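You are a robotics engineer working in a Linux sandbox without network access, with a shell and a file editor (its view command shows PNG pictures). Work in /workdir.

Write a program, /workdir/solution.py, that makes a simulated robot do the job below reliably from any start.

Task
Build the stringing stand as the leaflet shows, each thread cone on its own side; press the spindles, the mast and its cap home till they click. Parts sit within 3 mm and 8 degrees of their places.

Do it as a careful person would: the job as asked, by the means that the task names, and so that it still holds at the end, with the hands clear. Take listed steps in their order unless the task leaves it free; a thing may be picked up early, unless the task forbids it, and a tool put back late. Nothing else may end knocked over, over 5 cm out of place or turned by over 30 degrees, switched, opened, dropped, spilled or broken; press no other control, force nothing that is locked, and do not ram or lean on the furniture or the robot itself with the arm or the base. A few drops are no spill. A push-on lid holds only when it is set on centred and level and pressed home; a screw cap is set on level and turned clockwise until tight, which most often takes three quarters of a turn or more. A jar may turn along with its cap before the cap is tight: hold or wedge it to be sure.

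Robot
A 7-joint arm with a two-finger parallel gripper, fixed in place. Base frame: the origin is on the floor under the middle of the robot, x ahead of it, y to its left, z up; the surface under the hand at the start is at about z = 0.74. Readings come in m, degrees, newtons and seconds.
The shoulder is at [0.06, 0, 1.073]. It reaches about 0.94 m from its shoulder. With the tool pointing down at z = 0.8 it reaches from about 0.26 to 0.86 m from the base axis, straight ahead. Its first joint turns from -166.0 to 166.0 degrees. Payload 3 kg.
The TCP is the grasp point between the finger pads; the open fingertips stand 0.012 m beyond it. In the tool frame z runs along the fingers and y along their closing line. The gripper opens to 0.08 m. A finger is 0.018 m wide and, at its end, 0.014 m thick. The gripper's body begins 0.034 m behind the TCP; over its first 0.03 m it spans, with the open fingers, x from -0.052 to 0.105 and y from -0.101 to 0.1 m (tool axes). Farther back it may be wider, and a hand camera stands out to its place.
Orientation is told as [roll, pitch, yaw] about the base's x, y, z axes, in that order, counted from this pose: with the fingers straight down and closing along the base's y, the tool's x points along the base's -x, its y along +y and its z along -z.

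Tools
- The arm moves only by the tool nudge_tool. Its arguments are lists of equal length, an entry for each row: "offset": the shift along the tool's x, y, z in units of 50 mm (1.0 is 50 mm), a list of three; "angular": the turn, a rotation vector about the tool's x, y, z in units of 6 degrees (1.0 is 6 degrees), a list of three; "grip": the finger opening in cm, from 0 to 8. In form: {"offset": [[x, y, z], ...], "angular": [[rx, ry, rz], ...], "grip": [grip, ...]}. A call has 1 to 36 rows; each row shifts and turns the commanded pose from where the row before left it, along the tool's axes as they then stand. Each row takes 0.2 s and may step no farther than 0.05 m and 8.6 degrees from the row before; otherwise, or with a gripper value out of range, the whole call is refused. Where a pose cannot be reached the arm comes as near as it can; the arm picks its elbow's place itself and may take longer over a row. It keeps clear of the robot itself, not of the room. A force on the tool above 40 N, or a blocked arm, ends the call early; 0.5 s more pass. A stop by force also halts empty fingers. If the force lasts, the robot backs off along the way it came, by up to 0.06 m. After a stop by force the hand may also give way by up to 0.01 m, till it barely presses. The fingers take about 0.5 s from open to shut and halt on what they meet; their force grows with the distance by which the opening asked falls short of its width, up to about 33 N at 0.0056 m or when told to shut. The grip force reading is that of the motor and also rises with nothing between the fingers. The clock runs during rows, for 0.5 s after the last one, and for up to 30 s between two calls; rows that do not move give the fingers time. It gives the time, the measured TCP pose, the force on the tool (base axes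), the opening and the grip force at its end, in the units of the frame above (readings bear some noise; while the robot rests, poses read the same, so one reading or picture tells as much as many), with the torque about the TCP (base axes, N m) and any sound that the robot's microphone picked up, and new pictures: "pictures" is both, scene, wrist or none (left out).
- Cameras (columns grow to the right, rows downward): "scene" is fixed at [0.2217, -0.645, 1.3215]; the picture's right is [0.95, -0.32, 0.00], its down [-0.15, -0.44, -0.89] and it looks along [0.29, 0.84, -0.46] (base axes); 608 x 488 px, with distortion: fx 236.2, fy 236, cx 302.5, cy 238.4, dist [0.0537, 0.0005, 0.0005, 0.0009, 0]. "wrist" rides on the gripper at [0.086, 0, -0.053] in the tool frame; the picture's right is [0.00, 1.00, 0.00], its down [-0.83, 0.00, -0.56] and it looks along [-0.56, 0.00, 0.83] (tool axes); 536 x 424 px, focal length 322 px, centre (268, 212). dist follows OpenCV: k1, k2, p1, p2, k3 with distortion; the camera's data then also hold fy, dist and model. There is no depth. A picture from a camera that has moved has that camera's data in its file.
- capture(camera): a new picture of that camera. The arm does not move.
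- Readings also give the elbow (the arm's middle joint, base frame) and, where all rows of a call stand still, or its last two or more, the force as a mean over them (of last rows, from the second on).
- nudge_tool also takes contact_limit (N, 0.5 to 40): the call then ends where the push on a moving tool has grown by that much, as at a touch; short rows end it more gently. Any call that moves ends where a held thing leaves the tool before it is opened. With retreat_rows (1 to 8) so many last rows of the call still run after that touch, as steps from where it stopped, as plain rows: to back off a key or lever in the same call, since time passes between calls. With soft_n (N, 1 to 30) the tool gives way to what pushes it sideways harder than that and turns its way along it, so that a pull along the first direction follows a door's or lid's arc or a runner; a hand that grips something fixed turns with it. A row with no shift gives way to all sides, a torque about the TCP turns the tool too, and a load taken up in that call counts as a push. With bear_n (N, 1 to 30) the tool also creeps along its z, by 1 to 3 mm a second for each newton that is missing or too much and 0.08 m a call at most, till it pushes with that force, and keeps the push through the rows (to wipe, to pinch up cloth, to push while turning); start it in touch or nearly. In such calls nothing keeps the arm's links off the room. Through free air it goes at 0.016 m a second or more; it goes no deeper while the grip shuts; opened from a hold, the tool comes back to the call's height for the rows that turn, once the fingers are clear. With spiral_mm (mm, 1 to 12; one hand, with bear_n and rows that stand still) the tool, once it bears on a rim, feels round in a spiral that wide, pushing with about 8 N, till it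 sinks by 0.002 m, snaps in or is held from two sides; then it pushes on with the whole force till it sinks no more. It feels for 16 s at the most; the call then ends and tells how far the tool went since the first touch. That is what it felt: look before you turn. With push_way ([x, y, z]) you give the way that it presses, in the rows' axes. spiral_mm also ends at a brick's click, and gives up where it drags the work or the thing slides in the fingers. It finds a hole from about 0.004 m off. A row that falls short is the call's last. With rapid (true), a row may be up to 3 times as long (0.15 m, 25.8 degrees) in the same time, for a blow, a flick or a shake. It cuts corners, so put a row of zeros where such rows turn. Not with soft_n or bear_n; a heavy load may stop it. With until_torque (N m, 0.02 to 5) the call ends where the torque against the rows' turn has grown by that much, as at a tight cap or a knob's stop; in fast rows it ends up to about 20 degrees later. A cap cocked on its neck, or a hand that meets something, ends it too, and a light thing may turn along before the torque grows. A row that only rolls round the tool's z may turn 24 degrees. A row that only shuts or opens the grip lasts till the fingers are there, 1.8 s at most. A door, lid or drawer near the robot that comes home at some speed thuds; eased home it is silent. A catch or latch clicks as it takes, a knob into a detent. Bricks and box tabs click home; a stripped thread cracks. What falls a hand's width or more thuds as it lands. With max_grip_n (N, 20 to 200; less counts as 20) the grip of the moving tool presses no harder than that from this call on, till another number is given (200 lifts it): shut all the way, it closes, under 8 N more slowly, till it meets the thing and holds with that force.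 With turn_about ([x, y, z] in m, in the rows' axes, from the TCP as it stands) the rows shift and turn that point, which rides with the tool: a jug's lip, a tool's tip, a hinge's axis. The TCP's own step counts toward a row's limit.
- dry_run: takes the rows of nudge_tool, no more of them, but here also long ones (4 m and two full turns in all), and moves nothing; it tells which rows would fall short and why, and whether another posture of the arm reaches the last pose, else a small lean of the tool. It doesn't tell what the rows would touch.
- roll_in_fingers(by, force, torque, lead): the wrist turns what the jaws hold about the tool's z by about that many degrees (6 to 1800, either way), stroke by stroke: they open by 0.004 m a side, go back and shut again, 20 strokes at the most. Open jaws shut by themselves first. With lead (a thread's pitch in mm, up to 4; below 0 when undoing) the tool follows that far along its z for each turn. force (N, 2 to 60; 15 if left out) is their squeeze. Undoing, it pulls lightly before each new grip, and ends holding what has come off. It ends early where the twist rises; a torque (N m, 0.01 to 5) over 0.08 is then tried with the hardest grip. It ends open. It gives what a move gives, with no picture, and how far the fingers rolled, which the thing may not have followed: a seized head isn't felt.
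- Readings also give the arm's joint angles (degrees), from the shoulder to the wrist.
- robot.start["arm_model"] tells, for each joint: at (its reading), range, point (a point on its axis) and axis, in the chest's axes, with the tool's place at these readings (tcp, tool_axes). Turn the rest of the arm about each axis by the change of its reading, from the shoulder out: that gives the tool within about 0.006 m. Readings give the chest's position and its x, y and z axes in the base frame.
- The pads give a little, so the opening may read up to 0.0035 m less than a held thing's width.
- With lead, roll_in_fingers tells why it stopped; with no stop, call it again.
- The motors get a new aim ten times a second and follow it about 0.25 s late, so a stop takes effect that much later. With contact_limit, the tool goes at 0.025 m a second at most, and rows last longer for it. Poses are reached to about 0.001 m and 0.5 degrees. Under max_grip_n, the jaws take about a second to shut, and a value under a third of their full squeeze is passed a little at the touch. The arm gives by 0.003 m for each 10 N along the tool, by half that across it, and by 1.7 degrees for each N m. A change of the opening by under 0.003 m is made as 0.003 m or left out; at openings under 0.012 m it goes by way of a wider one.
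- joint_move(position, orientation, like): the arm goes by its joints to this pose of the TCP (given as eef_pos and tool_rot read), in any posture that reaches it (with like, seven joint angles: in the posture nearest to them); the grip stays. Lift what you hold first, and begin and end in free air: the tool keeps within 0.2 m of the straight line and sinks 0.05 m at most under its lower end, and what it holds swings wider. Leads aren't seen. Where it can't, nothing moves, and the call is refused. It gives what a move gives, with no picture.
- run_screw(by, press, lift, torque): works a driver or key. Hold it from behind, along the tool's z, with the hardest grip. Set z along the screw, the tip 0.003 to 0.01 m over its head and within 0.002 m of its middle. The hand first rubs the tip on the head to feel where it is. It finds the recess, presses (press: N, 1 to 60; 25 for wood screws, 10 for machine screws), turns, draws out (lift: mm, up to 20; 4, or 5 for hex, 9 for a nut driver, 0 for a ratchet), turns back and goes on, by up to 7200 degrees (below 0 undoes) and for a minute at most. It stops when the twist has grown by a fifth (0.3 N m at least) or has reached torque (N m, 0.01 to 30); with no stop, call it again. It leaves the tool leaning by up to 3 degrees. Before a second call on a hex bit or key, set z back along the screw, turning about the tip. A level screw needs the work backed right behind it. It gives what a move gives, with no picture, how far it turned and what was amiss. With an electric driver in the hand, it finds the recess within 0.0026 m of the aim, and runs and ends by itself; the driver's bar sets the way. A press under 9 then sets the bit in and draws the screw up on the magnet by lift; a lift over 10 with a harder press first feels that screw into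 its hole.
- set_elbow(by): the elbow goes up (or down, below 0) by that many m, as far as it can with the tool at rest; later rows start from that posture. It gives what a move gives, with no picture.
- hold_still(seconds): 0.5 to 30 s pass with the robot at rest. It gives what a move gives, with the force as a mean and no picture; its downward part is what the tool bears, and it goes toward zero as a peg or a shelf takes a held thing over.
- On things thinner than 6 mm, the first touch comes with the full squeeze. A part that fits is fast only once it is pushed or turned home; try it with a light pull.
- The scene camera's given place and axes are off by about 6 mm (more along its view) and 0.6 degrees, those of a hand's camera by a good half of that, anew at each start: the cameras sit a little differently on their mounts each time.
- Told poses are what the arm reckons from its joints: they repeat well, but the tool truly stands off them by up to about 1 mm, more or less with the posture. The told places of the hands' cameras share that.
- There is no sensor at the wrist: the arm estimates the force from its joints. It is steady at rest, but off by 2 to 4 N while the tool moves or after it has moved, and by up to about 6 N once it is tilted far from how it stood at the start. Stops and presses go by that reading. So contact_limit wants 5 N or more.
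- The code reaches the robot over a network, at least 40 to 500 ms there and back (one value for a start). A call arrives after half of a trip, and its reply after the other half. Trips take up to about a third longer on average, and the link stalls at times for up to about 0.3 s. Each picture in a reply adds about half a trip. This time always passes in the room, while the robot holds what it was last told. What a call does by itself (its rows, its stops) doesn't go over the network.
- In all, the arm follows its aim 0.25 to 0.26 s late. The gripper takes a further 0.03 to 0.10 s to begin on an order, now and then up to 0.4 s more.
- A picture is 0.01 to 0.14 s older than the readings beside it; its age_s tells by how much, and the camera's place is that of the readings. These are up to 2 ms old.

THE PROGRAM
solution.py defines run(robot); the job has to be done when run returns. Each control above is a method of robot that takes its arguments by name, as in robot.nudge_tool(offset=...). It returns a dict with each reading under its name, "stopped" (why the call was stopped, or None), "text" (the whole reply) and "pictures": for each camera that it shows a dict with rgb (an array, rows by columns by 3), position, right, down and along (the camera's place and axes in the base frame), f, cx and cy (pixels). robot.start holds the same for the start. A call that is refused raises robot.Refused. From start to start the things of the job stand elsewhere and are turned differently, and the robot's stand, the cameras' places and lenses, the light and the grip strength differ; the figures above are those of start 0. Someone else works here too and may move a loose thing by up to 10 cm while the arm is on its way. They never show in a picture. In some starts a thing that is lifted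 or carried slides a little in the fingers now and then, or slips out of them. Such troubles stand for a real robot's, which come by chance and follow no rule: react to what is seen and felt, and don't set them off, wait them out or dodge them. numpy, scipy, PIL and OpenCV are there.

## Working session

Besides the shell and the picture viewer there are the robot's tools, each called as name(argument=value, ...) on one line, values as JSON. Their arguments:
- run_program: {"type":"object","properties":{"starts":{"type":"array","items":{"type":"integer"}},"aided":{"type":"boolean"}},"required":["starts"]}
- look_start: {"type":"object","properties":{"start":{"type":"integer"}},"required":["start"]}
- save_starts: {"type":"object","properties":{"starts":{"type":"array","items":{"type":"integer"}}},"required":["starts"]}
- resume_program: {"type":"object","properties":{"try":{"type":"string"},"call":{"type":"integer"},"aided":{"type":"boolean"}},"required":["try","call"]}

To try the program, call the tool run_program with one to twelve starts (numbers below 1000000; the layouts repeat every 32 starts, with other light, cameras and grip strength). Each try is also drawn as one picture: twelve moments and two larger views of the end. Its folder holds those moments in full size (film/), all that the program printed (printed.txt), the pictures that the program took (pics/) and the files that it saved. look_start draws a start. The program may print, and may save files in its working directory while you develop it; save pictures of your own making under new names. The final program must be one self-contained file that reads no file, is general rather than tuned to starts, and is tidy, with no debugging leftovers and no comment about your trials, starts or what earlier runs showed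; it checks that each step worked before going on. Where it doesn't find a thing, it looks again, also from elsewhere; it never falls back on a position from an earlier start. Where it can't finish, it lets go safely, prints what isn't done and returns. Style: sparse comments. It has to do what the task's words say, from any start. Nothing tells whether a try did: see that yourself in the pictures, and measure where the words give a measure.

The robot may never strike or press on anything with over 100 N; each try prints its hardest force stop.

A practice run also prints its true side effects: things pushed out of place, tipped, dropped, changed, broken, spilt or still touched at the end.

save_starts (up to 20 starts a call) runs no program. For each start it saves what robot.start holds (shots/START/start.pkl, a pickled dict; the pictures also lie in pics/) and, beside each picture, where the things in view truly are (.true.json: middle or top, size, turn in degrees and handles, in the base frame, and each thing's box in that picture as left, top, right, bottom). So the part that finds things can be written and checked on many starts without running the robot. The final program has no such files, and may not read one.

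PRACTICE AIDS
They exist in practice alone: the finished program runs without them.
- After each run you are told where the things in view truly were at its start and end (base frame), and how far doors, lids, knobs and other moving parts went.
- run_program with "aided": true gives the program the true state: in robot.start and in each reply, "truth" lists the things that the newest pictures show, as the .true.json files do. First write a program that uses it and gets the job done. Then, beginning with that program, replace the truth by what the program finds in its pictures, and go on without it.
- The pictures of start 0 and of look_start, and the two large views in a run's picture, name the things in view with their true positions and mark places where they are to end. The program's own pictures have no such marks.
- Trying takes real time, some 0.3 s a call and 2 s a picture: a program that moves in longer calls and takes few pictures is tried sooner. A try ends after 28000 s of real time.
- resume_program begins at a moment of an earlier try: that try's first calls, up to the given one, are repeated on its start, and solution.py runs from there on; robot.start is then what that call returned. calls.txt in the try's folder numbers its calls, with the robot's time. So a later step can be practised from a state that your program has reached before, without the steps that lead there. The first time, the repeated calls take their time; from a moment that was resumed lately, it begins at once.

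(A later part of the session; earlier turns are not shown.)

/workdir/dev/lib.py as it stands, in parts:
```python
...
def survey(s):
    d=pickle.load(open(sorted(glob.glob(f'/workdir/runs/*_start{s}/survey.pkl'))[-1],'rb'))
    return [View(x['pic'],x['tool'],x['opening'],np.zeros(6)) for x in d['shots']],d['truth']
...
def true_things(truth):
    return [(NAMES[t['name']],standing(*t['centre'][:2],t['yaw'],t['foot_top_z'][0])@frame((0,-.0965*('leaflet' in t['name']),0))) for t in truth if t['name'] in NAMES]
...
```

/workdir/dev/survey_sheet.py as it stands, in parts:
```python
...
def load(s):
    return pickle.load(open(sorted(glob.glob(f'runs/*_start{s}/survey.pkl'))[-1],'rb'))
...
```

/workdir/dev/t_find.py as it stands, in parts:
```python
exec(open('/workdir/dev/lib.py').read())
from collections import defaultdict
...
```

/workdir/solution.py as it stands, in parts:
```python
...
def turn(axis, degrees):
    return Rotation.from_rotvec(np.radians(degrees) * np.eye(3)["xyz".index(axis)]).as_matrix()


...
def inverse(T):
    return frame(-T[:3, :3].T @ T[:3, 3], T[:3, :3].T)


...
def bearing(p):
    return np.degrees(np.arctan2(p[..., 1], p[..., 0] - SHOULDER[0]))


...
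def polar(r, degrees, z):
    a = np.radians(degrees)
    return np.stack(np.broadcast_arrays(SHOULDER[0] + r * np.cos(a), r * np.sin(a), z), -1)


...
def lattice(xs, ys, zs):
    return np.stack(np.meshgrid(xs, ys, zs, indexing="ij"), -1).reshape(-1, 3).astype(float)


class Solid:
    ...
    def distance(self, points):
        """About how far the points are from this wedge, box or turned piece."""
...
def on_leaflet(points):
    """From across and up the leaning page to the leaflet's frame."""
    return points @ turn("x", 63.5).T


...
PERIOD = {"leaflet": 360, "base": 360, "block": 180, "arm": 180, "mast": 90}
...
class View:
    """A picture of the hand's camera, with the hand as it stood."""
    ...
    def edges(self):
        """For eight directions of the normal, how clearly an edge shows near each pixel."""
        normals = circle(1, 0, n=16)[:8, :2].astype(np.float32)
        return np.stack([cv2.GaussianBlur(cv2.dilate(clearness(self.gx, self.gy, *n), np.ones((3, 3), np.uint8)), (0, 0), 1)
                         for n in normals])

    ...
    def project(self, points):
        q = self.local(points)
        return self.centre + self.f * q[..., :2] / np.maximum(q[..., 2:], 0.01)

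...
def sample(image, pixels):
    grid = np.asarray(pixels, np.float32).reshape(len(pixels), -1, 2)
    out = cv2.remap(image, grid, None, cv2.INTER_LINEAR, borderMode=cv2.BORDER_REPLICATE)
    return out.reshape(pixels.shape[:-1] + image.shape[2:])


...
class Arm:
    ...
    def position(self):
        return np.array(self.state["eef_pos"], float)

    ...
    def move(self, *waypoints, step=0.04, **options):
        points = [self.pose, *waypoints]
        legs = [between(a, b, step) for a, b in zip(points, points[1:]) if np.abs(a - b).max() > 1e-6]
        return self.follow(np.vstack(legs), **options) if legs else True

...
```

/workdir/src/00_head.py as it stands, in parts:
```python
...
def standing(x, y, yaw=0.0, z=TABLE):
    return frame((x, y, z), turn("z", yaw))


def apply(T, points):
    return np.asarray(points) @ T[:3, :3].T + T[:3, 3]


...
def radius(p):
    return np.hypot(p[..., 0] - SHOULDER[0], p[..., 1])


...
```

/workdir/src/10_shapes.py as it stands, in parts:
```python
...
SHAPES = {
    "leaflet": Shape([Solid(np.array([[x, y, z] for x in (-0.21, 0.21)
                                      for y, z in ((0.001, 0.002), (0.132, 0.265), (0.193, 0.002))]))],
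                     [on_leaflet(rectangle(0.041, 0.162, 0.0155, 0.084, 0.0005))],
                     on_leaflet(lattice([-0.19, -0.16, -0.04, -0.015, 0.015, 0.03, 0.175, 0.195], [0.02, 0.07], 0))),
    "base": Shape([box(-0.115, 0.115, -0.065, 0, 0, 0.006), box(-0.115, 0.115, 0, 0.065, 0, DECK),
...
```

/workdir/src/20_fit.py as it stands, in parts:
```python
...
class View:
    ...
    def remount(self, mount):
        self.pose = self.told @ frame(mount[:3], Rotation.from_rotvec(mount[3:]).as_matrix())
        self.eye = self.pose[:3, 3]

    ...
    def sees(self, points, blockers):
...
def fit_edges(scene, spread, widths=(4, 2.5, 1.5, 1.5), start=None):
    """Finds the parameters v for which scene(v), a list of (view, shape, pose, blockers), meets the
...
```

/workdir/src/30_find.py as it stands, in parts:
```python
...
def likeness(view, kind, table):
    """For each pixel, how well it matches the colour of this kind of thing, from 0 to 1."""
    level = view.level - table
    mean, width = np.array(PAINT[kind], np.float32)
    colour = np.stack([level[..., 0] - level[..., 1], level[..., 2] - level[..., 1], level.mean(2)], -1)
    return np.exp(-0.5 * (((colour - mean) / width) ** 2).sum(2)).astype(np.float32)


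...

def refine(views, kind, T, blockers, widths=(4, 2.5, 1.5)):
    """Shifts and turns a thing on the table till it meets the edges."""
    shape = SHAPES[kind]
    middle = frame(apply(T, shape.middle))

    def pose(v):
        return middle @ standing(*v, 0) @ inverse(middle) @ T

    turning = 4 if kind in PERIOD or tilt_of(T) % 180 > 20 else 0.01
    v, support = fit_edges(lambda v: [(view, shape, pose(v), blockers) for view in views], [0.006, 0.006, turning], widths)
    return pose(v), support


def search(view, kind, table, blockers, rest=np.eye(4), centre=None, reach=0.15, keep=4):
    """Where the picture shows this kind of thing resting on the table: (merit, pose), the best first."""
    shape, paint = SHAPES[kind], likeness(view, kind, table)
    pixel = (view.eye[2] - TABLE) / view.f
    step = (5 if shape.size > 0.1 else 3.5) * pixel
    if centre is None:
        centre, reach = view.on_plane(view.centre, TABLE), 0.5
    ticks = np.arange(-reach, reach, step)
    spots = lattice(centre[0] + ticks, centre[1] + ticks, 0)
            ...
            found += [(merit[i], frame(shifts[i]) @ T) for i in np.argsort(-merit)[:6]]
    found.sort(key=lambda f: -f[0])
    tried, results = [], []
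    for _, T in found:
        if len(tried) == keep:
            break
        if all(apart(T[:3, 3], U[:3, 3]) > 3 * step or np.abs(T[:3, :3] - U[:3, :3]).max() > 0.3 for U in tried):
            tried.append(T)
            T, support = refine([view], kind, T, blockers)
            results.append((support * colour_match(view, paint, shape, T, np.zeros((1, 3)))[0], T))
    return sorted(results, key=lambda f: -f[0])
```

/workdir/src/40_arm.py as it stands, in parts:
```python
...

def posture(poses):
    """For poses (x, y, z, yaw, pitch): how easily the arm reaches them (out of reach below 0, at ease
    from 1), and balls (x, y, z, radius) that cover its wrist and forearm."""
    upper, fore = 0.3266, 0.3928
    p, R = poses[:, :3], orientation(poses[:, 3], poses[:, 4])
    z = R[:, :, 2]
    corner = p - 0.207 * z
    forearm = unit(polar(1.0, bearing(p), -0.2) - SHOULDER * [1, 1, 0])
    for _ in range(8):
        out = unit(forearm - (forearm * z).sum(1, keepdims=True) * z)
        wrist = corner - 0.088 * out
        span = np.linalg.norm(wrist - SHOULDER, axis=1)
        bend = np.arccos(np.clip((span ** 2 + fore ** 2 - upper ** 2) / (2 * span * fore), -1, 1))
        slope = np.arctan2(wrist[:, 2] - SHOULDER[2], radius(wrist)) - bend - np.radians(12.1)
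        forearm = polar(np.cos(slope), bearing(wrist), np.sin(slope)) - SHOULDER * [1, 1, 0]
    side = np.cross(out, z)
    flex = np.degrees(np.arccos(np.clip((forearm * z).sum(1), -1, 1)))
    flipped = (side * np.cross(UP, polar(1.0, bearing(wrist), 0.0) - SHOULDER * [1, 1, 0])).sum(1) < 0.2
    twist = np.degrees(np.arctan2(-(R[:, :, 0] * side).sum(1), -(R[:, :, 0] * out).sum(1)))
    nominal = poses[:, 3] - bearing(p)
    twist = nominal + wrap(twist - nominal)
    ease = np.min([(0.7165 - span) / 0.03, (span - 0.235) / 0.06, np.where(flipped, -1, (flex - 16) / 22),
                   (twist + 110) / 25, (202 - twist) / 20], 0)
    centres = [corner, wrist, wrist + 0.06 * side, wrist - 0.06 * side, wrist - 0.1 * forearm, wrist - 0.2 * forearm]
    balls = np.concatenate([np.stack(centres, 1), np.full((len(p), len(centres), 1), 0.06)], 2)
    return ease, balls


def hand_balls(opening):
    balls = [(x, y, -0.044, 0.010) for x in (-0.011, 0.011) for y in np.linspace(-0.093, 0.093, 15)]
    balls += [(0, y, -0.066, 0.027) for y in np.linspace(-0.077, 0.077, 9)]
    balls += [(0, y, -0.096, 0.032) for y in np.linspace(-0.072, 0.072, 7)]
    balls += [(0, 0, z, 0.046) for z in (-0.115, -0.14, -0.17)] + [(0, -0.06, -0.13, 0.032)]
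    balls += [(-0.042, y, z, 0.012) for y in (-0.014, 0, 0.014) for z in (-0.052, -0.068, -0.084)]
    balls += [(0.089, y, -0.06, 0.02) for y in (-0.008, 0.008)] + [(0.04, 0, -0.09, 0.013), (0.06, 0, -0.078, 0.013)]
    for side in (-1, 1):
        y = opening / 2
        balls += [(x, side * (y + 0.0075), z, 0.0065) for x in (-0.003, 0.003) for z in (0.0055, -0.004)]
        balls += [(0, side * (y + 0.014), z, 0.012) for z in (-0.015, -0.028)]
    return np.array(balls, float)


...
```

```bash
cd /workdir && python3 - <<'E'
exec(open('/workdir/dev/lib.py').read())
import inspect
src=open('src/40_arm.py').read()
src=src[src.index('def posture'):src.index('def hand_balls')].replace('return ease, balls','return span,flex,twist,flipped').replace('def posture','def parts')
exec(src)
out=pickle.load(open('runs/012_start22/reach.pkl','rb'))
rows=[]
for q,b0,n,o in out:
    e=posture(q[None])[0][0]
    if e<0.05: rows.append((*[float(x[0]) for x in parts(q[None])],radius(q),q[2],q[3]-b0,q[4],o['text'][40:100] if 'short' in o['text'] else ''))
for r in sorted(rows,key=lambda r:-r[0])[:34]: print('span %.3f flex %.0f twist %.0f flip %d r %.2f z %.2f yaw %.0f pitch %.0f %s'%r)
print(len(rows))
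for r in sorted(rows,key=lambda r:-r[0])[34:]:
    if r[-1] or r[1]<12 or r[0]<.24: print('span %.3f flex %.0f twist %.0f flip %d r %.2f z %.2f yaw %.0f pitch %.0f %s'%r)
E
```

```text
span 0.734 flex 100 twist 162 flip 0 r 0.73 z 0.83 yaw 159 pitch -25 is stretched; short by 0.015 m and 2.0 degrees; no clear pos
span 0.734 flex 77 twist 74 flip 0 r 0.82 z 0.83 yaw 77 pitch 6 is stretched; short by 0.023 m and 1.0 degrees; no clear pos
span 0.732 flex 87 twist 178 flip 0 r 0.81 z 1.02 yaw 178 pitch 3 is stretched; short by 0.011 m and 1.0 degrees; no clear pos
span 0.729 flex 61 twist 162 flip 0 r 0.89 z 1.02 yaw 165 pitch 26 is stretched; short by 0.01 m and 0.0 degrees; no clear post
span 0.725 flex 64 twist 34 flip 0 r 0.87 z 0.97 yaw 28 pitch -22 is stretched; short by 0.009 m and 1.0 degrees; no clear pos
span 0.725 flex 99 twist -51 flip 0 r 0.71 z 0.76 yaw -68 pitch 53 is stretched; short by 0.008 m and 1.0 degrees; no clear pos
span 0.725 flex 79 twist 127 flip 0 r 0.80 z 0.83 yaw 124 pitch -6 is stretched; short by 0.006 m and 1.0 degrees; no clear pos
span 0.724 flex 19 twist 203 flip 0 r 0.92 z 0.83 yaw 188 pitch 47 is stretched; short by 0.005 m and 0.0 degrees; no clear pos
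span 0.723 flex 83 twist 71 flip 0 r 0.79 z 0.83 yaw 90 pitch 43 
span 0.722 flex 80 twist 178 flip 0 r 0.82 z 0.97 yaw 178 pitch 6 is stretched; short by 0.003 m and 0.0 degrees; no clear pos
span 0.721 flex 87 twist 124 flip 0 r 0.79 z 0.92 yaw 122 pitch -8 
span 0.720 flex 52 twist 8 flip 0 r 0.89 z 0.92 yaw 6 pitch -26 
span 0.719 flex 81 twist 107 flip 0 r 0.82 z 0.97 yaw 112 pitch 14 
span 0.719 flex 114 twist 57 flip 0 r 0.71 z 0.97 yaw 62 pitch 50 
span 0.719 flex 82 twist -82 flip 0 r 0.81 z 0.92 yaw -97 pitch 37 
span 0.718 flex 99 twist 197 flip 0 r 0.73 z 0.92 yaw 199 pitch -19 
span 0.712 flex 102 twist 210 flip 0 r 0.70 z 0.92 yaw 215 pitch -30 
span 0.705 flex 70 twist -111 flip 0 r 0.78 z 0.83 yaw -99 pitch -19 
span 0.704 flex 52 twist 207 flip 0 r 0.83 z 0.83 yaw 203 pitch 11 
span 0.678 flex 68 twist 202 flip 0 r 0.75 z 0.92 yaw 203 pitch -3 
span 0.666 flex 52 twist -117 flip 0 r 0.73 z 0.76 yaw -108 pitch -10 
span 0.651 flex 11 twist -69 flip 0 r 0.77 z 0.76 yaw -8 pitch -31 
span 0.649 flex 49 twist -112 flip 0 r 0.74 z 0.83 yaw -116 pitch 5 
span 0.606 flex 43 twist -119 flip 0 r 0.68 z 0.76 yaw -76 pitch -31 
span 0.592 flex 16 twist 125 flip 0 r 0.74 z 0.83 yaw 158 pitch 28 
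span 0.579 flex 10 twist 161 flip 0 r 0.78 z 1.02 yaw 175 pitch 40 
span 0.562 flex 24 twist 208 flip 0 r 0.72 z 0.92 yaw 196 pitch 22 
span 0.534 flex 16 twist -41 flip 0 r 0.71 z 0.97 yaw -16 pitch -31 
span 0.522 flex 11 twist 23 flip 0 r 0.70 z 0.97 yaw 7 pitch -32 
span 0.515 flex 8 twist -23 flip 0 r 0.69 z 0.92 yaw -6 pitch -29 
span 0.383 flex 65 twist -125 flip 0 r 0.41 z 1.02 yaw -93 pitch -34 
span 0.358 flex 5 twist 113 flip 0 r 0.42 z 0.76 yaw 152 pitch 4 
span 0.349 flex 10 twist -45 flip 0 r 0.41 z 0.76 yaw -61 pitch 3 
span 0.335 flex 43 twist -124 flip 0 r 0.41 z 0.92 yaw -85 pitch -26 
87
span 0.317 flex 8 twist 29 flip 0 r 0.37 z 0.76 yaw 48 pitch 4 
span 0.305 flex 10 twist -73 flip 0 r 0.40 z 0.83 yaw -43 pitch -9 
span 0.290 flex 10 twist -75 flip 0 r 0.38 z 0.83 yaw -46 pitch -8 
span 0.255 flex 9 twist 3 flip 0 r 0.28 z 0.76 yaw -24 pitch 9 
span 0.251 flex 6 twist -76 flip 0 r 0.31 z 0.83 yaw -21 pitch -7 
span 0.247 flex 10 twist -4 flip 0 r 0.26 z 0.76 yaw 26 pitch 12 
span 0.235 flex 58 twist 39 flip 0 r 0.27 z 0.92 yaw 85 pitch 36 
span 0.232 flex 44 twist 91 flip 0 r 0.34 z 1.02 yaw 129 pitch 33 
span 0.232 flex 15 twist 123 flip 0 r 0.37 z 0.97 yaw 158 pitch 26 
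span 0.231 flex 19 twist 142 flip 0 r 0.30 z 0.83 yaw 128 pitch -6 
span 0.231 flex 49 twist 146 flip 0 r 0.29 z 0.97 yaw 145 pitch -1 
span 0.230 flex 26 twist 147 flip 0 r 0.34 z 0.92 yaw 154 pitch 7 
span 0.230 flex 51 twist 15 flip 0 r 0.26 z 0.92 yaw 21 pitch 13 
span 0.230 flex 14 twist 111 flip 0 r 0.31 z 0.83 yaw 88 pitch -6 
span 0.229 flex 21 twist -24 flip 0 r 0.29 z 0.83 yaw -34 pitch 7 
span 0.228 flex 40 twist -2 flip 0 r 0.30 z 0.92 yaw -3 pitch 3 
span 0.228 flex 26 twist 50 flip 0 r 0.34 z 0.92 yaw 38 pitch -9 
span 0.225 flex 51 twist -27 flip 0 r 0.30 z 1.02 yaw -22 pitch -10 
span 0.224 flex 18 twist 186 flip 0 r 0.38 z 1.02 yaw 182 pitch 27 
span 0.224 flex 19 twist 184 flip 0 r 0.29 z 0.83 yaw 186 pitch -5 
span 0.224 flex 43 twist -38 flip 0 r 0.31 z 0.97 yaw -34 pitch -6 
span 0.221 flex 46 twist -65 flip 0 r 0.31 z 1.02 yaw -45 pitch -20 
span 0.221 flex 62 twist -53 flip 0 r 0.28 z 0.97 yaw -105 pitch 41 
span 0.220 flex 53 twist -76 flip 0 r 0.29 z 1.02 yaw -55 pitch -20 
span 0.219 flex 53 twist -64 flip 0 r 0.27 z 0.97 yaw -72 pitch 6 
span 0.219 flex 8 twist 123 flip 0 r 0.31 z 0.83 yaw 138 pitch 4 
span 0.219 flex 47 twist -2 flip 0 r 0.29 z 0.97 yaw -1 pitch -2 
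span 0.215 flex 44 twist 10 flip 0 r 0.27 z 0.92 yaw 12 pitch 6 
span 0.214 flex 55 twist 119 flip 0 r 0.26 z 0.97 yaw 111 pitch -7 
span 0.213 flex 14 twist 122 flip 0 r 0.28 z 0.83 yaw 68 pitch -14 
span 0.213 flex 37 twist 51 flip 0 r 0.32 z 0.92 yaw 128 pitch 42 
span 0.210 flex 18 twist 129 flip 0 r 0.27 z 0.83 yaw 85 pitch -13 
span 0.209 flex 22 twist -40 flip 0 r 0.33 z 0.92 yaw -28 pitch -11 
span 0.206 flex 72 twist -62 flip 0 r 0.26 z 1.02 yaw -112 pitch 45 
span 0.205 flex 60 twist -19 flip 0 r 0.26 z 1.02 yaw -17 pitch -6 
span 0.205 flex 47 twist 78 flip 0 r 0.29 z 0.97 yaw 114 pitch 26 
span 0.204 flex 37 twist 91 flip 0 r 0.28 z 0.92 yaw 89 pitch -1 
span 0.203 flex 53 twist 133 flip 0 r 0.26 z 0.92 yaw 84 pitch -34 
span 0.202 flex 55 twist 53 flip 0 r 0.25 z 0.97 yaw 56 pitch 3 
span 0.200 flex 49 twist -32 flip 0 r 0.29 z 1.02 yaw -23 pitch -15 
span 0.199 flex 34 twist 24 flip 0 r 0.29 z 0.92 yaw 22 pitch -3 
```

```bash
cd /workdir && sed -i 's/(span - 0.235) \/ 0.06/(span - 0.21) \/ 0.07/' src/40_arm.py && cat > dev/t_cal.py <<'E'
exec(open('/workdir/dev/lib.py').read())
np.set_printoptions(precision=1,suppress=True,linewidth=200)
for s in range(32,40):
    V,tr=survey(s); th=true_things(tr); B=dict(th)['base']
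    use=[V[i] for i in (1,2,3,6)]
    B0,_=refine([V[2]],'base',B,[],(10,7,4,2.5))
    def scene(v):
        for w in V: w.remount(v[3:])
        return [(w,SHAPES['base'],B0@standing(*v[:3],0),[]) for w in use]
    v,sup=fit_edges(scene,[.01,.01,1,.004,.004,.004,.008,.008,.008],(8,6,4,2.5,1.5,1.5)); scene(v)
    errs=[]
    for k,U in th:
        if k in('spindle','mast','leaflet'): continue
        for w in V[1:6]:
            if w.sees(apply(U,SHAPES[k].core),[]).mean()>.9:
                T,m=refine([w],k,U,[]); errs.append((T-U)[:2,3]*1e3)
    errs=np.array(errs)
    print(s,'mount',v[3:6]*1e3,np.degrees(v[6:])*10,'sup %.2f'%sup,'base',((B0@standing(*v[:3],0))-B)[:2,3]*1e3,'err mean',errs.mean(0),'sd',errs.std(0),'max',np.abs(errs).max(0))
E
python3 dev/t_cal.py
```

```text
32 mount [ 2.9 -8.1 -3.2] [-3.4 -6.  -3. ] sup 0.57 base [ 0.1 -2.9] err mean [-0.4 -2.4] sd [1.4 1.3] max [2.8 5.2]
33 mount [ 0.  -2.3  1.9] [ 1.1 -0.6 -0.1] sup 0.67 base [1.  1.5] err mean [1.1 1.5] sd [0.6 0.9] max [2.1 3. ]
34 mount [ -1.2  -3.3 -10.1] [-7.   0.7 -0.3] sup 0.65 base [-0.5 -0.6] err mean [-0.5 -0.3] sd [0.6 0.4] max [1.7 1. ]
35 mount [ 1.2 -3.9 -0.1] [-2.9 -0.3  2.9] sup 0.72 base [ 1.  -0.2] err mean [ 0.9 -0.3] sd [0.6 0.7] max [1.8 2. ]
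36 mount [ 0.9 -1.2 -1.9] [-1.3 -3.4  1.6] sup 0.77 base [-0.8  0.3] err mean [-0.5  0.1] sd [0.5 0.4] max [1.2 0.9]
37 mount [-0.9  0.3 -2.9] [0.4 2.1 0.6] sup 0.65 base [1.2 0.2] err mean [1.  0.3] sd [0.4 0.4] max [2.  1.2]
38 mount [-3.9  3.8 -5.2] [-7.4  1.3  3. ] sup 0.76 base [ 0.8 -1.2] err mean [ 0.9 -1.1] sd [0.5 0.8] max [2.1 2.6]
39 mount [-6.5 -3.2  0.6] [-4.   3.7  1.7] sup 0.69 base [-0.8 -0.3] err mean [-1.  -0.7] sd [0.7 1. ] max [2.2 2.5]
```

```bash
cd /workdir && python3 - <<'E'
p='/workdir/src/30_find.py'; s=open(p).read()
old=s[s.index('def refine'):s.index('def search')]
new='''def refine(view, kind, T, blockers, riders=(), slack=0.004):
    """Shifts and turns a thing on the table till it meets the edges. Gives its merit and its pose."""
    shape = SHAPES[kind]
    middle = apply(T, shape.middle)
    members = [(shape, T), *riders]

    def change(v):
        return frame(middle) @ standing(*v, 0) @ frame(-middle)

    def scene(v):
        moved = [(s, change(v) @ U) for s, U in members]
        return [(view, s, U, [*blockers, *moved]) for s, U in moved]

    width = np.clip(slack * view.f / np.linalg.norm(middle - view.eye), 3, 10)
    turning = 4 if kind in PERIOD or T[2, 2] ** 2 < 0.9 else 0.01
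    v, support = fit_edges(scene, [0.006, 0.006, turning], np.geomspace(width, 1.5, 4))
    return support, change(v) @ T


'''
s=s.replace(old,new)
s=s.replace("T, support = refine([view], kind, T, blockers)","support, T = refine(view, kind, T, blockers, slack=step)")
open(p,'w').write(s)
E
cat > src/50_bench.py <<'E'


# ---------------------------------------------------------------- what stands where

WANTED = {"leaflet": 1, "base": 1, "lime": 1, "violet": 1, "arm": 1, "seat": 2, "block": 1, "cap": 1, "cup": 1}
IN_BLOCK = [("spindle", frame((-0.055, 0, 0.013))), ("spindle", frame((0, 0, 0.013))), ("mast", frame((0.055, 0, 0.011)))]


class Thing:
    """Its place is told in its carrier's frame, or in the robot's if it lies loose."""

    def __init__(self, kind, place, carrier=None):
        self.kind, self.shape, self.place, self.carrier = kind, SHAPES[kind], place, carrier

    @property
    def pose(self):
        return self.place if self.carrier is None else self.carrier.frame @ self.place

    frame = pose

    @property
    def middle(self):
        return apply(self.pose, self.shape.middle)


class Bench:
    def __init__(self, arm):
        self.arm = arm
        self.things = []
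        self.mount = np.zeros(6)
        self.table = None

    def of(self, kind):
        return [thing for thing in self.things if thing.kind == kind]

    def on(self, carrier):
        return [thing for thing in self.things if thing.carrier is carrier]

    def others(self, *but):
        return [(thing.shape, thing.pose) for thing in self.things if thing not in but]

    def missing(self):
        return [kind for kind, count in WANTED.items() if len(self.of(kind)) < count]

    def look(self):
        picture = self.arm.robot.capture(camera="wrist")["pictures"]["wrist"]
        return View(picture, self.arm.tool, self.arm.opening, self.mount)

    def judge(self, view, kind, T, blockers, riders=()):
        """The share of a thing that this picture should show, its merit there, and its pose."""
        shape = SHAPES[kind]
        seen = view.sees(apply(T, shape.core), [*blockers, *riders])
        if seen.mean() < 0.3:
            return 0.0, 0.0, T
        support, T = refine(view, kind, T, blockers, riders if kind == "block" else ())
        colour = sample(likeness(view, kind, self.table), view.project(apply(T, shape.core[seen]))).mean()
        return seen.mean(), support * colour, T

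    def locate(self, views, kind, blockers, **where):
        """The pose that these pictures agree on best, or None."""
        found = [f for view in views for f in search(view, kind, self.table, blockers, **where)]
        found = [(merit, T) for merit, T in sorted(found, key=lambda f: -f[0]) if merit > 0.08 and not any(
            min(s.distance(apply(inverse(U) @ T, SHAPES[kind].core)).min() for s in shape.solids) < 0.003
            for shape, U in blockers)]
        best = (LEAST_MERIT, None)
        for merit, T in found[:6]:
            shares, merits, poses = zip(*[self.judge(view, kind, T, blockers) for view in views])
            weights = np.square(shares)
            agreed = np.sqrt(merit * np.dot(weights, merits) / (weights.sum() + 0.2))
            if agreed > best[0]:
                best = (agreed, poses[np.argmax(weights * merits)])
        return best

    def take_stock(self, views):
        for kind in self.missing():
            while kind in self.missing():
                merit, T = self.locate(views, kind, self.others())
                if T is None:
                    break
                self.things.append(Thing(kind, T))
                self.things[-1].merit = merit
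                if kind == "block":
                    self.fill_block(views, self.things[-1])

    def fill_block(self, views, block):
        def mast_shows(T):
            mast = T @ IN_BLOCK[2][1]
            return sum(refine(view, "mast", mast, self.others(), slack=0.002)[0] for view in views)

        block.ends = [mast_shows(block.place), mast_shows(block.place @ frame(R=turn("z", 180)))]
        block.place = max((block.place, block.place @ frame(R=turn("z", 180))), key=mast_shows)
        self.things += [Thing(kind, place, block) for kind, place in IN_BLOCK]

    def calibrate(self, views, base):
        """Finds how the camera truly sits on the hand, from views of the base from several sides."""
        def scene(v):
            for view in views:
                view.remount(v[3:])
            return [(view, SHAPES["base"], base @ standing(*v[:3], 0), []) for view in views]

        v, support = fit_edges(scene, [0.01, 0.01, 2] + [0.004] * 3 + [0.008] * 3, (12, 9, 6, 4, 2.5, 1.5, 1.5))
        self.mount = v[3:]
        return support

    def lime_side(self, views):
        """On which side of the base the leaflet's view from above has the lime cone."""
        leaflet = self.of("leaflet")[0]
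        page = lattice(np.arange(0.045, 0.16, 0.002), np.arange(0.045, 0.078, 0.002), 0)
        points = apply(leaflet.pose, on_leaflet(page))
        vote = 0.0
        for view in views:
            seen = view.sees(points, self.others(leaflet))
            if seen.any():
                lead = likeness(view, "lime", self.table) - likeness(view, "violet", self.table)
                vote += sample(lead, view.project(points[seen])) @ np.sign(page[seen, 0] - 0.1015)
        return vote


LEAST_MERIT = 0.15
E
cat > dev/exp_survey.py <<'E'
import pickle
def run(robot):
    a=Arm(robot)
    truth={}
    def note(o):
        for t in o.get('truth',[]): truth[(t['name'],round(t['centre'][0],2),round(t['centre'][1],2))]=t
    note(robot.start); b0=bearing(a.position); shots=[]
    a.move(np.array([*a.position[:2],1.12,*a.pose[3:]]))
    def shot(b,r,z,pitch,dy):
        a.move(np.array([*polar(r,b,z),b+dy,pitch]))
        o=robot.capture(camera='wrist'); note(o)
        shots.append(dict(pic=o['pictures']['wrist'],tool=a.tool,opening=a.opening,joints=a.state['joint angles'],pose=a.pose))
    shot(b0,.52,1.15,15,0)
    c=np.array([t['centre'] for t in truth.values() if t['name'].endswith('base')][0]); mid=bearing(c); r=np.clip(radius(c),.5,.66)
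    for q in [(mid+27,.52,1.15,12,0),(mid,.52,1.15,12,0),(mid-27,.52,1.15,12,0),(mid,r-.02,1.05,20,0),(mid-3,r,1.05,20,85),(mid,r+.04,1.05,12,165)]: shot(*q)
    pickle.dump(dict(shots=shots,truth=list(truth.values())),open('survey.pkl','wb'))
E
cat src/*.py dev/exp_survey.py > solution.py; python3 -c "import solution"
```

```text
(no output)
```

run_program(starts=[40,41,42,43,44,45,46,47,48,49,50,51], aided=true)

```text
start 40: the program ran to its end; ended at 17 s after 15 calls; force stops 0; side effects: none; picture: runs/013_start40/film.png
truly, at the start (base frame, m): stringing stand base middle [0.651, -0.092, 0.753], turned -102.0 degrees; cone seat middle [0.727, 0.094, 0.751], turned 26.0 degrees; lime thread cone middle [0.63, 0.172, 0.798], turned -178.0 degrees; cone seat middle [0.699, 0.313, 0.751], turned -41.0 degrees; violet thread cone middle [0.429, 0.061, 0.798], turned 0.0 degrees; thread guide arm middle [0.431, -0.108, 0.746], turned -54.0 degrees; small bead cup middle [0.48, 0.269, 0.753], turned -180.0 degrees; cone spindle middle [0.733, -0.278, 0.803], turned -86.0 degrees; cone spindle middle [0.737, -0.333, 0.803], turned -86.0 degrees; square mast middle [0.741, -0.388, 0.85], turned -86.0 degrees; mast cap middle [0.53, -0.047, 0.75], turned 11.0 degrees
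truly, at the end (base frame, m): stringing stand base middle [0.651, -0.092, 0.753], turned -102.0 degrees; cone seat middle [0.727, 0.094, 0.751], turned 26.0 degrees; lime thread cone middle [0.63, 0.172, 0.798], turned -178.0 degrees; cone seat middle [0.699, 0.313, 0.751], turned -41.0 degrees; violet thread cone middle [0.429, 0.061, 0.798], turned 0.0 degrees; thread guide arm middle [0.431, -0.108, 0.746], turned -54.0 degrees; small bead cup middle [0.48, 0.269, 0.753], turned -180.0 degrees; cone spindle middle [0.733, -0.278, 0.803], turned -86.0 degrees; cone spindle middle [0.737, -0.333, 0.803], turned -86.0 degrees; square mast middle [0.741, -0.388, 0.85], turned -86.0 degrees; mast cap middle [0.53, -0.047, 0.75], turned 11.0 degrees; stringing stand leaflet middle [0.935, -0.047, 0.873], turned -96.0 degrees; spindle block middle [0.737, -0.333, 0.754], turned -86.0 degrees

start 41: the program ran to its end; ended at 21 s after 15 calls; force stops 0; side effects: none; picture: runs/013_start41/film.png
truly, at the start (base frame, m): stringing stand base middle [0.687, 0.204, 0.753], turned 68.0 degrees; cone seat middle [0.495, 0.136, 0.751], turned 148.0 degrees; lime thread cone middle [0.648, 0.418, 0.798], turned -88.0 degrees; cone seat middle [0.701, 0.569, 0.751], turned -47.0 degrees; violet thread cone middle [0.503, 0.372, 0.798], turned -79.0 degrees; thread guide arm middle [0.52, -0.042, 0.746], turned -52.0 degrees; small bead cup middle [0.514, 0.515, 0.753], turned -24.0 degrees; cone spindle middle [0.679, -0.057, 0.803], turned -89.0 degrees; cone spindle middle [0.68, -0.112, 0.803], turned -89.0 degrees; square mast middle [0.681, -0.167, 0.85], turned -89.0 degrees; mast cap middle [0.813, -0.089, 0.75], turned 23.0 degrees
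truly, at the end (base frame, m): stringing stand base middle [0.687, 0.204, 0.753], turned 68.0 degrees; cone seat middle [0.495, 0.136, 0.751], turned 148.0 degrees; lime thread cone middle [0.648, 0.418, 0.798], turned -88.0 degrees; cone seat middle [0.701, 0.569, 0.751], turned -47.0 degrees; violet thread cone middle [0.503, 0.372, 0.798], turned -79.0 degrees; thread guide arm middle [0.52, -0.042, 0.746], turned -52.0 degrees; small bead cup middle [0.514, 0.515, 0.753], turned -24.0 degrees; cone spindle middle [0.679, -0.057, 0.803], turned -89.0 degrees; cone spindle middle [0.68, -0.112, 0.803], turned -89.0 degrees; square mast middle [0.681, -0.167, 0.85], turned -89.0 degrees; mast cap middle [0.813, -0.089, 0.75], turned 23.0 degrees; stringing stand leaflet middle [0.944, 0.172, 0.873], turned -99.0 degrees; spindle block middle [0.68, -0.112, 0.754], turned -89.0 degrees

start 42: the program ran to its end; ended at 27 s after 15 calls; force stops 0; side effects: none; picture: runs/013_start42/film.png
truly, at the start (base frame, m): stringing stand base middle [0.503, -0.446, 0.753], turned -126.0 degrees; cone seat middle [0.27, -0.366, 0.751], turned -122.0 degrees; lime thread cone middle [0.523, -0.148, 0.798], turned -72.0 degrees; cone seat middle [0.596, -0.257, 0.751], turned -156.0 degrees; violet thread cone middle [0.417, -0.261, 0.798], turned 173.0 degrees; thread guide arm middle [0.194, -0.593, 0.746], turned -124.0 degrees; small bead cup middle [0.724, -0.467, 0.753], turned -168.0 degrees; cone spindle middle [0.354, -0.611, 0.803], turned -136.0 degrees; cone spindle middle [0.314, -0.648, 0.803], turned -136.0 degrees; square mast middle [0.274, -0.686, 0.85], turned -136.0 degrees; mast cap middle [0.434, -0.627, 0.75],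 turned 156.0 degrees; spindle block middle [0.314, -0.648, 0.754], turned -136.0 degrees
truly, at the end (base frame, m): stringing stand base middle [0.503, -0.446, 0.753], turned -126.0 degrees; cone seat middle [0.27, -0.366, 0.751], turned -122.0 degrees; lime thread cone middle [0.523, -0.148, 0.798], turned -72.0 degrees; cone seat middle [0.596, -0.257, 0.751], turned -156.0 degrees; violet thread cone middle [0.417, -0.261, 0.798], turned 173.0 degrees; thread guide arm middle [0.194, -0.593, 0.746], turned -124.0 degrees; small bead cup middle [0.724, -0.467, 0.753], turned -168.0 degrees; cone spindle middle [0.354, -0.611, 0.803], turned -136.0 degrees; cone spindle middle [0.314, -0.648, 0.803], turned -136.0 degrees; square mast middle [0.274, -0.686, 0.85], turned -136.0 degrees; mast cap middle [0.434, -0.627, 0.75], turned 156.0 degrees; stringing stand leaflet middle [0.539, -0.725, 0.873], turned -133.0 degrees; spindle block middle [0.314, -0.648, 0.754], turned -136.0 degrees

start 43: the program ran to its end; ended at 26 s after 15 calls; force stops 0; side effects: none; picture: runs/013_start43/film.png
truly, at the start (base frame, m): stringing stand base middle [0.455, -0.127, 0.753], turned 169.0 degrees; cone seat middle [0.615, 0.058, 0.751], turned -63.0 degrees; lime thread cone middle [0.597, 0.195, 0.798], turned 86.0 degrees; cone seat middle [0.459, 0.042, 0.751], turned 167.0 degrees; violet thread cone middle [0.545, 0.33, 0.798], turned 36.0 degrees; thread guide arm middle [0.629, -0.357, 0.746], turned -87.0 degrees; small bead cup middle [0.46, 0.177, 0.753], turned 114.0 degrees; cone spindle middle [0.51, -0.264, 0.803], turned -86.0 degrees; cone spindle middle [0.514, -0.319, 0.803], turned -86.0 degrees; square mast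 middle [0.517, -0.373, 0.85], turned -86.0 degrees; mast cap middle [0.729, -0.05, 0.75], turned -46.0 degrees
truly, at the end (base frame, m): stringing stand base middle [0.455, -0.127, 0.753], turned 169.0 degrees; cone seat middle [0.615, 0.058, 0.751], turned -63.0 degrees; lime thread cone middle [0.597, 0.195, 0.798], turned 86.0 degrees; cone seat middle [0.459, 0.042, 0.751], turned 167.0 degrees; violet thread cone middle [0.545, 0.33, 0.798], turned 36.0 degrees; thread guide arm middle [0.629, -0.357, 0.746], turned -87.0 degrees; small bead cup middle [0.46, 0.177, 0.753], turned 114.0 degrees; cone spindle middle [0.51, -0.264, 0.803], turned -86.0 degrees; cone spindle middle [0.514, -0.319, 0.803], turned -86.0 degrees; square mast middle [0.517, -0.373, 0.85], turned -86.0 degrees; mast cap middle [0.729, -0.05, 0.75], turned -46.0 degrees; spindle block middle [0.514, -0.319, 0.754], turned -86.0 degrees; stringing stand leaflet middle [0.899, -0.017, 0.873], turned -83.0 degrees

start 44: the program ran to its end; ended at 23 s after 15 calls; force stops 0; side effects: none; picture: runs/013_start44/film.png
truly, at the start (base frame, m): stringing stand base middle [0.451, 0.238, 0.753], turned -140.0 degrees; cone seat middle [0.218, 0.482, 0.751], turned 145.0 degrees; lime thread cone middle [0.405, 0.459, 0.798], turned -69.0 degrees; cone seat middle [0.287, 0.584, 0.751], turned -118.0 degrees; violet thread cone middle [0.543, 0.535, 0.798], turned -124.0 degrees; thread guide arm middle [0.671, 0.192, 0.746], turned 165.0 degrees; small bead cup middle [0.389, 0.607, 0.753], turned -9.0 degrees; cone spindle middle [0.728, 0.297, 0.803], turned -13.0 degrees; cone spindle middle [0.782, 0.284, 0.803], turned -13.0 degrees; square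 mast middle [0.836, 0.272, 0.85], turned -13.0 degrees; mast cap middle [0.333, 0.401, 0.75], turned 146.0 degrees
truly, at the end (base frame, m): stringing stand base middle [0.451, 0.238, 0.753], turned -140.0 degrees; cone seat middle [0.218, 0.482, 0.751], turned 145.0 degrees; lime thread cone middle [0.405, 0.459, 0.798], turned -69.0 degrees; cone seat middle [0.287, 0.584, 0.751], turned -118.0 degrees; violet thread cone middle [0.543, 0.535, 0.798], turned -124.0 degrees; thread guide arm middle [0.671, 0.192, 0.746], turned 165.0 degrees; small bead cup middle [0.389, 0.607, 0.753], turned -9.0 degrees; cone spindle middle [0.728, 0.297, 0.803], turned -13.0 degrees; cone spindle middle [0.782, 0.284, 0.803], turned -13.0 degrees; square mast middle [0.836, 0.272, 0.85], turned -13.0 degrees; mast cap middle [0.333, 0.401, 0.75], turned 146.0 degrees; spindle block middle [0.782, 0.284, 0.754], turned -13.0 degrees

start 45: the program ran to its end; ended at 24 s after 15 calls; force stops 0; side effects: none; picture: runs/013_start45/film.png
truly, at the start (base frame, m): stringing stand base middle [0.618, -0.029, 0.753], turned -157.0 degrees; cone seat middle [0.396, 0.015, 0.751], turned -161.0 degrees; lime thread cone middle [0.709, 0.154, 0.798], turned -68.0 degrees; cone seat middle [0.624, 0.269, 0.751], turned -55.0 degrees; violet thread cone middle [0.744, 0.365, 0.798], turned 77.0 degrees; thread guide arm middle [0.612, -0.257, 0.746], turned -86.0 degrees; small bead cup middle [0.467, 0.343, 0.753], turned -162.0 degrees; cone spindle middle [0.758, -0.194, 0.803], turned -95.0 degrees; cone spindle middle [0.754, -0.249, 0.803], turned -95.0 degrees; square mast middle [0.749, -0.304, 0.85], turned -95.0 degrees; mast cap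 middle [0.422, -0.177, 0.75], turned 7.0 degrees
truly, at the end (base frame, m): stringing stand base middle [0.618, -0.029, 0.753], turned -157.0 degrees; cone seat middle [0.396, 0.015, 0.751], turned -161.0 degrees; lime thread cone middle [0.709, 0.154, 0.798], turned -68.0 degrees; cone seat middle [0.624, 0.269, 0.751], turned -55.0 degrees; violet thread cone middle [0.744, 0.365, 0.798], turned 77.0 degrees; thread guide arm middle [0.612, -0.257, 0.746], turned -86.0 degrees; small bead cup middle [0.467, 0.343, 0.753], turned -162.0 degrees; cone spindle middle [0.758, -0.194, 0.803], turned -95.0 degrees; cone spindle middle [0.754, -0.249, 0.803], turned -95.0 degrees; square mast middle [0.749, -0.304, 0.85], turned -95.0 degrees; mast cap middle [0.422, -0.177, 0.75], turned 7.0 degrees; stringing stand leaflet middle [0.948, 0.024, 0.873], turned -90.0 degrees; spindle block middle [0.754, -0.249, 0.754], turned -95.0 degrees

start 46: the program ran to its end; ended at 21 s after 15 calls; force stops 0; side effects: none; picture: runs/013_start46/film.png
truly, at the start (base frame, m): stringing stand base middle [0.275, -0.398, 0.753], turned 61.0 degrees; cone seat middle [0.467, -0.199, 0.751], turned 68.0 degrees; lime thread cone middle [0.632, -0.445, 0.799], turned -131.0 degrees; cone seat middle [0.552, -0.301, 0.751], turned 57.0 degrees; violet thread cone middle [0.464, -0.584, 0.798], turned -83.0 degrees; thread guide arm middle [0.538, -0.495, 0.746], turned 119.0 degrees; small bead cup middle [0.742, -0.282, 0.753], turned -13.0 degrees; cone spindle middle [0.313, -0.685, 0.803], turned -147.0 degrees; cone spindle middle [0.267, -0.714, 0.803], turned -147.0 degrees; square mast middle [0.22, -0.744, 0.85], turned -147.0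 degrees; mast cap middle [0.38, -0.554, 0.75], turned 141.0 degrees
truly, at the end (base frame, m): stringing stand base middle [0.275, -0.398, 0.753], turned 61.0 degrees; cone seat middle [0.467, -0.199, 0.751], turned 68.0 degrees; lime thread cone middle [0.632, -0.445, 0.799], turned -131.0 degrees; cone seat middle [0.552, -0.301, 0.751], turned 57.0 degrees; violet thread cone middle [0.464, -0.584, 0.798], turned -83.0 degrees; thread guide arm middle [0.538, -0.495, 0.746], turned 119.0 degrees; cone spindle middle [0.313, -0.685, 0.803], turned -147.0 degrees; cone spindle middle [0.267, -0.714, 0.803], turned -147.0 degrees; square mast middle [0.22, -0.744, 0.85], turned -147.0 degrees; mast cap middle [0.38, -0.554, 0.75], turned 141.0 degrees; spindle block middle [0.267, -0.714, 0.754], turned -147.0 degrees; stringing stand leaflet middle [0.661, -0.67, 0.873], turned -133.0 degrees

start 47: the program ran to its end; ended at 24 s after 15 calls; force stops 0; side effects: none; picture: runs/013_start47/film.png
truly, at the start (base frame, m): stringing stand base middle [0.614, 0.005, 0.753], turned -84.0 degrees; cone seat middle [0.737, -0.149, 0.751], turned 3.0 degrees; lime thread cone middle [0.717, 0.374, 0.798], turned 5.0 degrees; cone seat middle [0.573, 0.324, 0.751], turned -131.0 degrees; violet thread cone middle [0.441, -0.018, 0.798], turned 160.0 degrees; thread guide arm middle [0.575, -0.289, 0.746], turned -78.0 degrees; small bead cup middle [0.435, 0.134, 0.753], turned -136.0 degrees; cone spindle middle [0.667, -0.25, 0.803], turned -89.0 degrees; cone spindle middle [0.669, -0.305, 0.803], turned -89.0 degrees; square mast middle [0.67, -0.36, 0.85], turned -89.0 degrees; mast cap middle [0.75, -0.259, 0.75], turned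 -137.0 degrees
truly, at the end (base frame, m): stringing stand base middle [0.614, 0.005, 0.753], turned -84.0 degrees; cone seat middle [0.737, -0.149, 0.751], turned 3.0 degrees; lime thread cone middle [0.717, 0.374, 0.798], turned 5.0 degrees; cone seat middle [0.573, 0.324, 0.751], turned -131.0 degrees; violet thread cone middle [0.441, -0.018, 0.798], turned 160.0 degrees; thread guide arm middle [0.575, -0.289, 0.746], turned -78.0 degrees; small bead cup middle [0.435, 0.134, 0.753], turned -136.0 degrees; cone spindle middle [0.667, -0.25, 0.803], turned -89.0 degrees; cone spindle middle [0.669, -0.305, 0.803], turned -89.0 degrees; square mast middle [0.67, -0.36, 0.85], turned -89.0 degrees; mast cap middle [0.75, -0.259, 0.75], turned -137.0 degrees; stringing stand leaflet middle [0.926, -0.142, 0.873], turned -87.0 degrees; spindle block middle [0.669, -0.305, 0.754], turned -89.0 degrees

start 48: the program ran to its end; ended at 26 s after 15 calls; force stops 0; side effects: none; picture: runs/013_start48/film.png
truly, at the start (base frame, m): stringing stand base middle [0.536, -0.103, 0.753], turned -44.0 degrees; cone seat middle [0.491, 0.314, 0.751], turned -23.0 degrees; lime thread cone middle [0.737, 0.224, 0.798], turned -90.0 degrees; cone seat middle [0.712, 0.117, 0.751], turned -110.0 degrees; violet thread cone middle [0.612, 0.192, 0.798], turned 72.0 degrees; thread guide arm middle [0.512, -0.366, 0.746], turned 160.0 degrees; small bead cup middle [0.733, 0.339, 0.753], turned -118.0 degrees; cone spindle middle [0.715, -0.288, 0.803], turned -69.0 degrees; cone spindle middle [0.734, -0.34, 0.803], turned -69.0 degrees; square mast middle [0.754, -0.391, 0.85], turned -69.0 degrees; mast cap middle [0.702, 0.007, 0.75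], turned 6.0 degrees
truly, at the end (base frame, m): stringing stand base middle [0.536, -0.103, 0.753], turned -44.0 degrees; cone seat middle [0.491, 0.314, 0.751], turned -23.0 degrees; lime thread cone middle [0.737, 0.224, 0.798], turned -90.0 degrees; cone seat middle [0.712, 0.117, 0.751], turned -110.0 degrees; violet thread cone middle [0.612, 0.192, 0.798], turned 72.0 degrees; thread guide arm middle [0.512, -0.366, 0.746], turned 160.0 degrees; small bead cup middle [0.733, 0.339, 0.753], turned -118.0 degrees; cone spindle middle [0.715, -0.288, 0.803], turned -69.0 degrees; cone spindle middle [0.734, -0.34, 0.803], turned -69.0 degrees; square mast middle [0.754, -0.391, 0.85], turned -69.0 degrees; mast cap middle [0.702, 0.007, 0.75], turned 6.0 degrees; stringing stand leaflet middle [0.909, -0.016, 0.873], turned -88.0 degrees; spindle block middle [0.734, -0.34, 0.754], turned -69.0 degrees

start 49: the program ran to its end; ended at 22 s after 15 calls; force stops 0; side effects: none; picture: runs/013_start49/film.png
truly, at the start (base frame, m): stringing stand base middle [0.62, -0.1, 0.753], turned -90.0 degrees; cone seat middle [0.571, 0.305, 0.751], turned 99.0 degrees; lime thread cone middle [0.481, -0.012, 0.798], turned -14.0 degrees; cone seat middle [0.741, 0.081, 0.751], turned -38.0 degrees; violet thread cone middle [0.768, -0.126, 0.798], turned 144.0 degrees; thread guide arm middle [0.439, -0.386, 0.746], turned -80.0 degrees; small bead cup middle [0.662, 0.403, 0.753], turned -138.0 degrees; cone spindle middle [0.67, -0.282, 0.803], turned -112.0 degrees; cone spindle middle [0.649, -0.333, 0.803], turned -112.0 degrees; square mast middle [0.629, -0.384, 0.85], turned -112.0 degrees; mast cap middle [0.742, -0.205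, 0.75], turned 4.0 degrees; spindle block middle [0.649, -0.333, 0.754], turned -112.0 degrees
truly, at the end (base frame, m): stringing stand base middle [0.62, -0.1, 0.753], turned -90.0 degrees; cone seat middle [0.571, 0.305, 0.751], turned 99.0 degrees; lime thread cone middle [0.481, -0.012, 0.798], turned -14.0 degrees; cone seat middle [0.741, 0.081, 0.751], turned -38.0 degrees; violet thread cone middle [0.768, -0.126, 0.798], turned 144.0 degrees; thread guide arm middle [0.439, -0.386, 0.746], turned -80.0 degrees; small bead cup middle [0.662, 0.403, 0.753], turned -138.0 degrees; cone spindle middle [0.67, -0.282, 0.803], turned -112.0 degrees; cone spindle middle [0.649, -0.333, 0.803], turned -112.0 degrees; square mast middle [0.629, -0.384, 0.85], turned -112.0 degrees; mast cap middle [0.742, -0.205, 0.75], turned 4.0 degrees; stringing stand leaflet middle [0.941, -0.084, 0.873], turned -87.0 degrees; spindle block middle [0.649, -0.333, 0.754], turned -112.0 degrees

start 50: the program ran to its end; ended at 21 s after 15 calls; force stops 0; side effects: none; picture: runs/013_start50/film.png
truly, at the start (base frame, m): stringing stand base middle [0.529, 0.348, 0.753], turned -129.0 degrees; cone seat middle [0.527, 0.642, 0.751], turned -155.0 degrees; lime thread cone middle [0.347, 0.609, 0.798], turned -130.0 degrees; cone seat middle [0.35, 0.793, 0.751], turned 148.0 degrees; violet thread cone middle [0.457, 0.547, 0.798], turned 59.0 degrees; thread guide arm middle [0.704, 0.177, 0.746], turned -76.0 degrees; small bead cup middle [0.208, 0.632, 0.753], turned -48.0 degrees; cone spindle middle [0.778, 0.346, 0.803], turned -62.0 degrees; cone spindle middle [0.803, 0.297, 0.803], turned -62.0 degrees; square mast middle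 [0.829, 0.248, 0.85], turned -62.0 degrees; mast cap middle [0.39, 0.366, 0.75], turned -147.0 degrees; spindle block middle [0.803, 0.297, 0.754], turned -62.0 degrees
truly, at the end (base frame, m): stringing stand base middle [0.529, 0.348, 0.753], turned -129.0 degrees; cone seat middle [0.527, 0.642, 0.751], turned -155.0 degrees; lime thread cone middle [0.347, 0.609, 0.798], turned -130.0 degrees; cone seat middle [0.35, 0.793, 0.751], turned 148.0 degrees; violet thread cone middle [0.457, 0.547, 0.798], turned 59.0 degrees; thread guide arm middle [0.704, 0.177, 0.746], turned -76.0 degrees; small bead cup middle [0.208, 0.632, 0.753], turned -48.0 degrees; cone spindle middle [0.778, 0.346, 0.803], turned -62.0 degrees; cone spindle middle [0.803, 0.297, 0.803], turned -62.0 degrees; square mast middle [0.829, 0.248, 0.85], turned -62.0 degrees; mast cap middle [0.39, 0.366, 0.75], turned -147.0 degrees; spindle block middle [0.803, 0.297, 0.754], turned -62.0 degrees; stringing stand leaflet middle [0.756, 0.655, 0.873], turned -43.0 degrees

start 51: the program ran to its end; ended at 23 s after 15 calls; force stops 0; side effects: none; picture: runs/013_start51/film.png
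truly, at the start (base frame, m): stringing stand base middle [0.534, 0.289, 0.753], turned 46.0 degrees; cone seat middle [0.296, 0.687, 0.751], turned -16.0 degrees; lime thread cone middle [0.426, 0.383, 0.798], turned -9.0 degrees; cone seat middle [0.477, 0.541, 0.751], turned 56.0 degrees; violet thread cone middle [0.659, 0.471, 0.798], turned 110.0 degrees; thread guide arm middle [0.665, 0.03, 0.746], turned 94.0 degrees; small bead cup middle [0.534, 0.449, 0.753], turned 49.0 degrees; cone spindle middle [0.696, 0.255, 0.803], turned -46.0 degrees; cone spindle middle [0.734, 0.216, 0.803], turned -46.0 degrees; square mast middle [0.772, 0.176, 0.85], turned -46.0 degrees; mast cap middle [0.799, 0.3, 0.75], turned -22.0 degrees
truly, at the end (base frame, m): stringing stand base middle [0.534, 0.289, 0.753], turned 46.0 degrees; cone seat middle [0.296, 0.687, 0.751], turned -16.0 degrees; lime thread cone middle [0.426, 0.383, 0.798], turned -9.0 degrees; cone seat middle [0.477, 0.541, 0.751], turned 56.0 degrees; violet thread cone middle [0.659, 0.471, 0.798], turned 110.0 degrees; thread guide arm middle [0.665, 0.03, 0.746], turned 94.0 degrees; small bead cup middle [0.534, 0.449, 0.753], turned 49.0 degrees; cone spindle middle [0.696, 0.255, 0.803], turned -46.0 degrees; cone spindle middle [0.734, 0.216, 0.803], turned -46.0 degrees; square mast middle [0.772, 0.176, 0.85], turned -46.0 degrees; mast cap middle [0.799, 0.3, 0.75], turned -22.0 degrees; spindle block middle [0.734, 0.216, 0.754], turned -46.0 degrees; stringing stand leaflet middle [0.77, 0.605, 0.873], turned -44.0 degrees
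```

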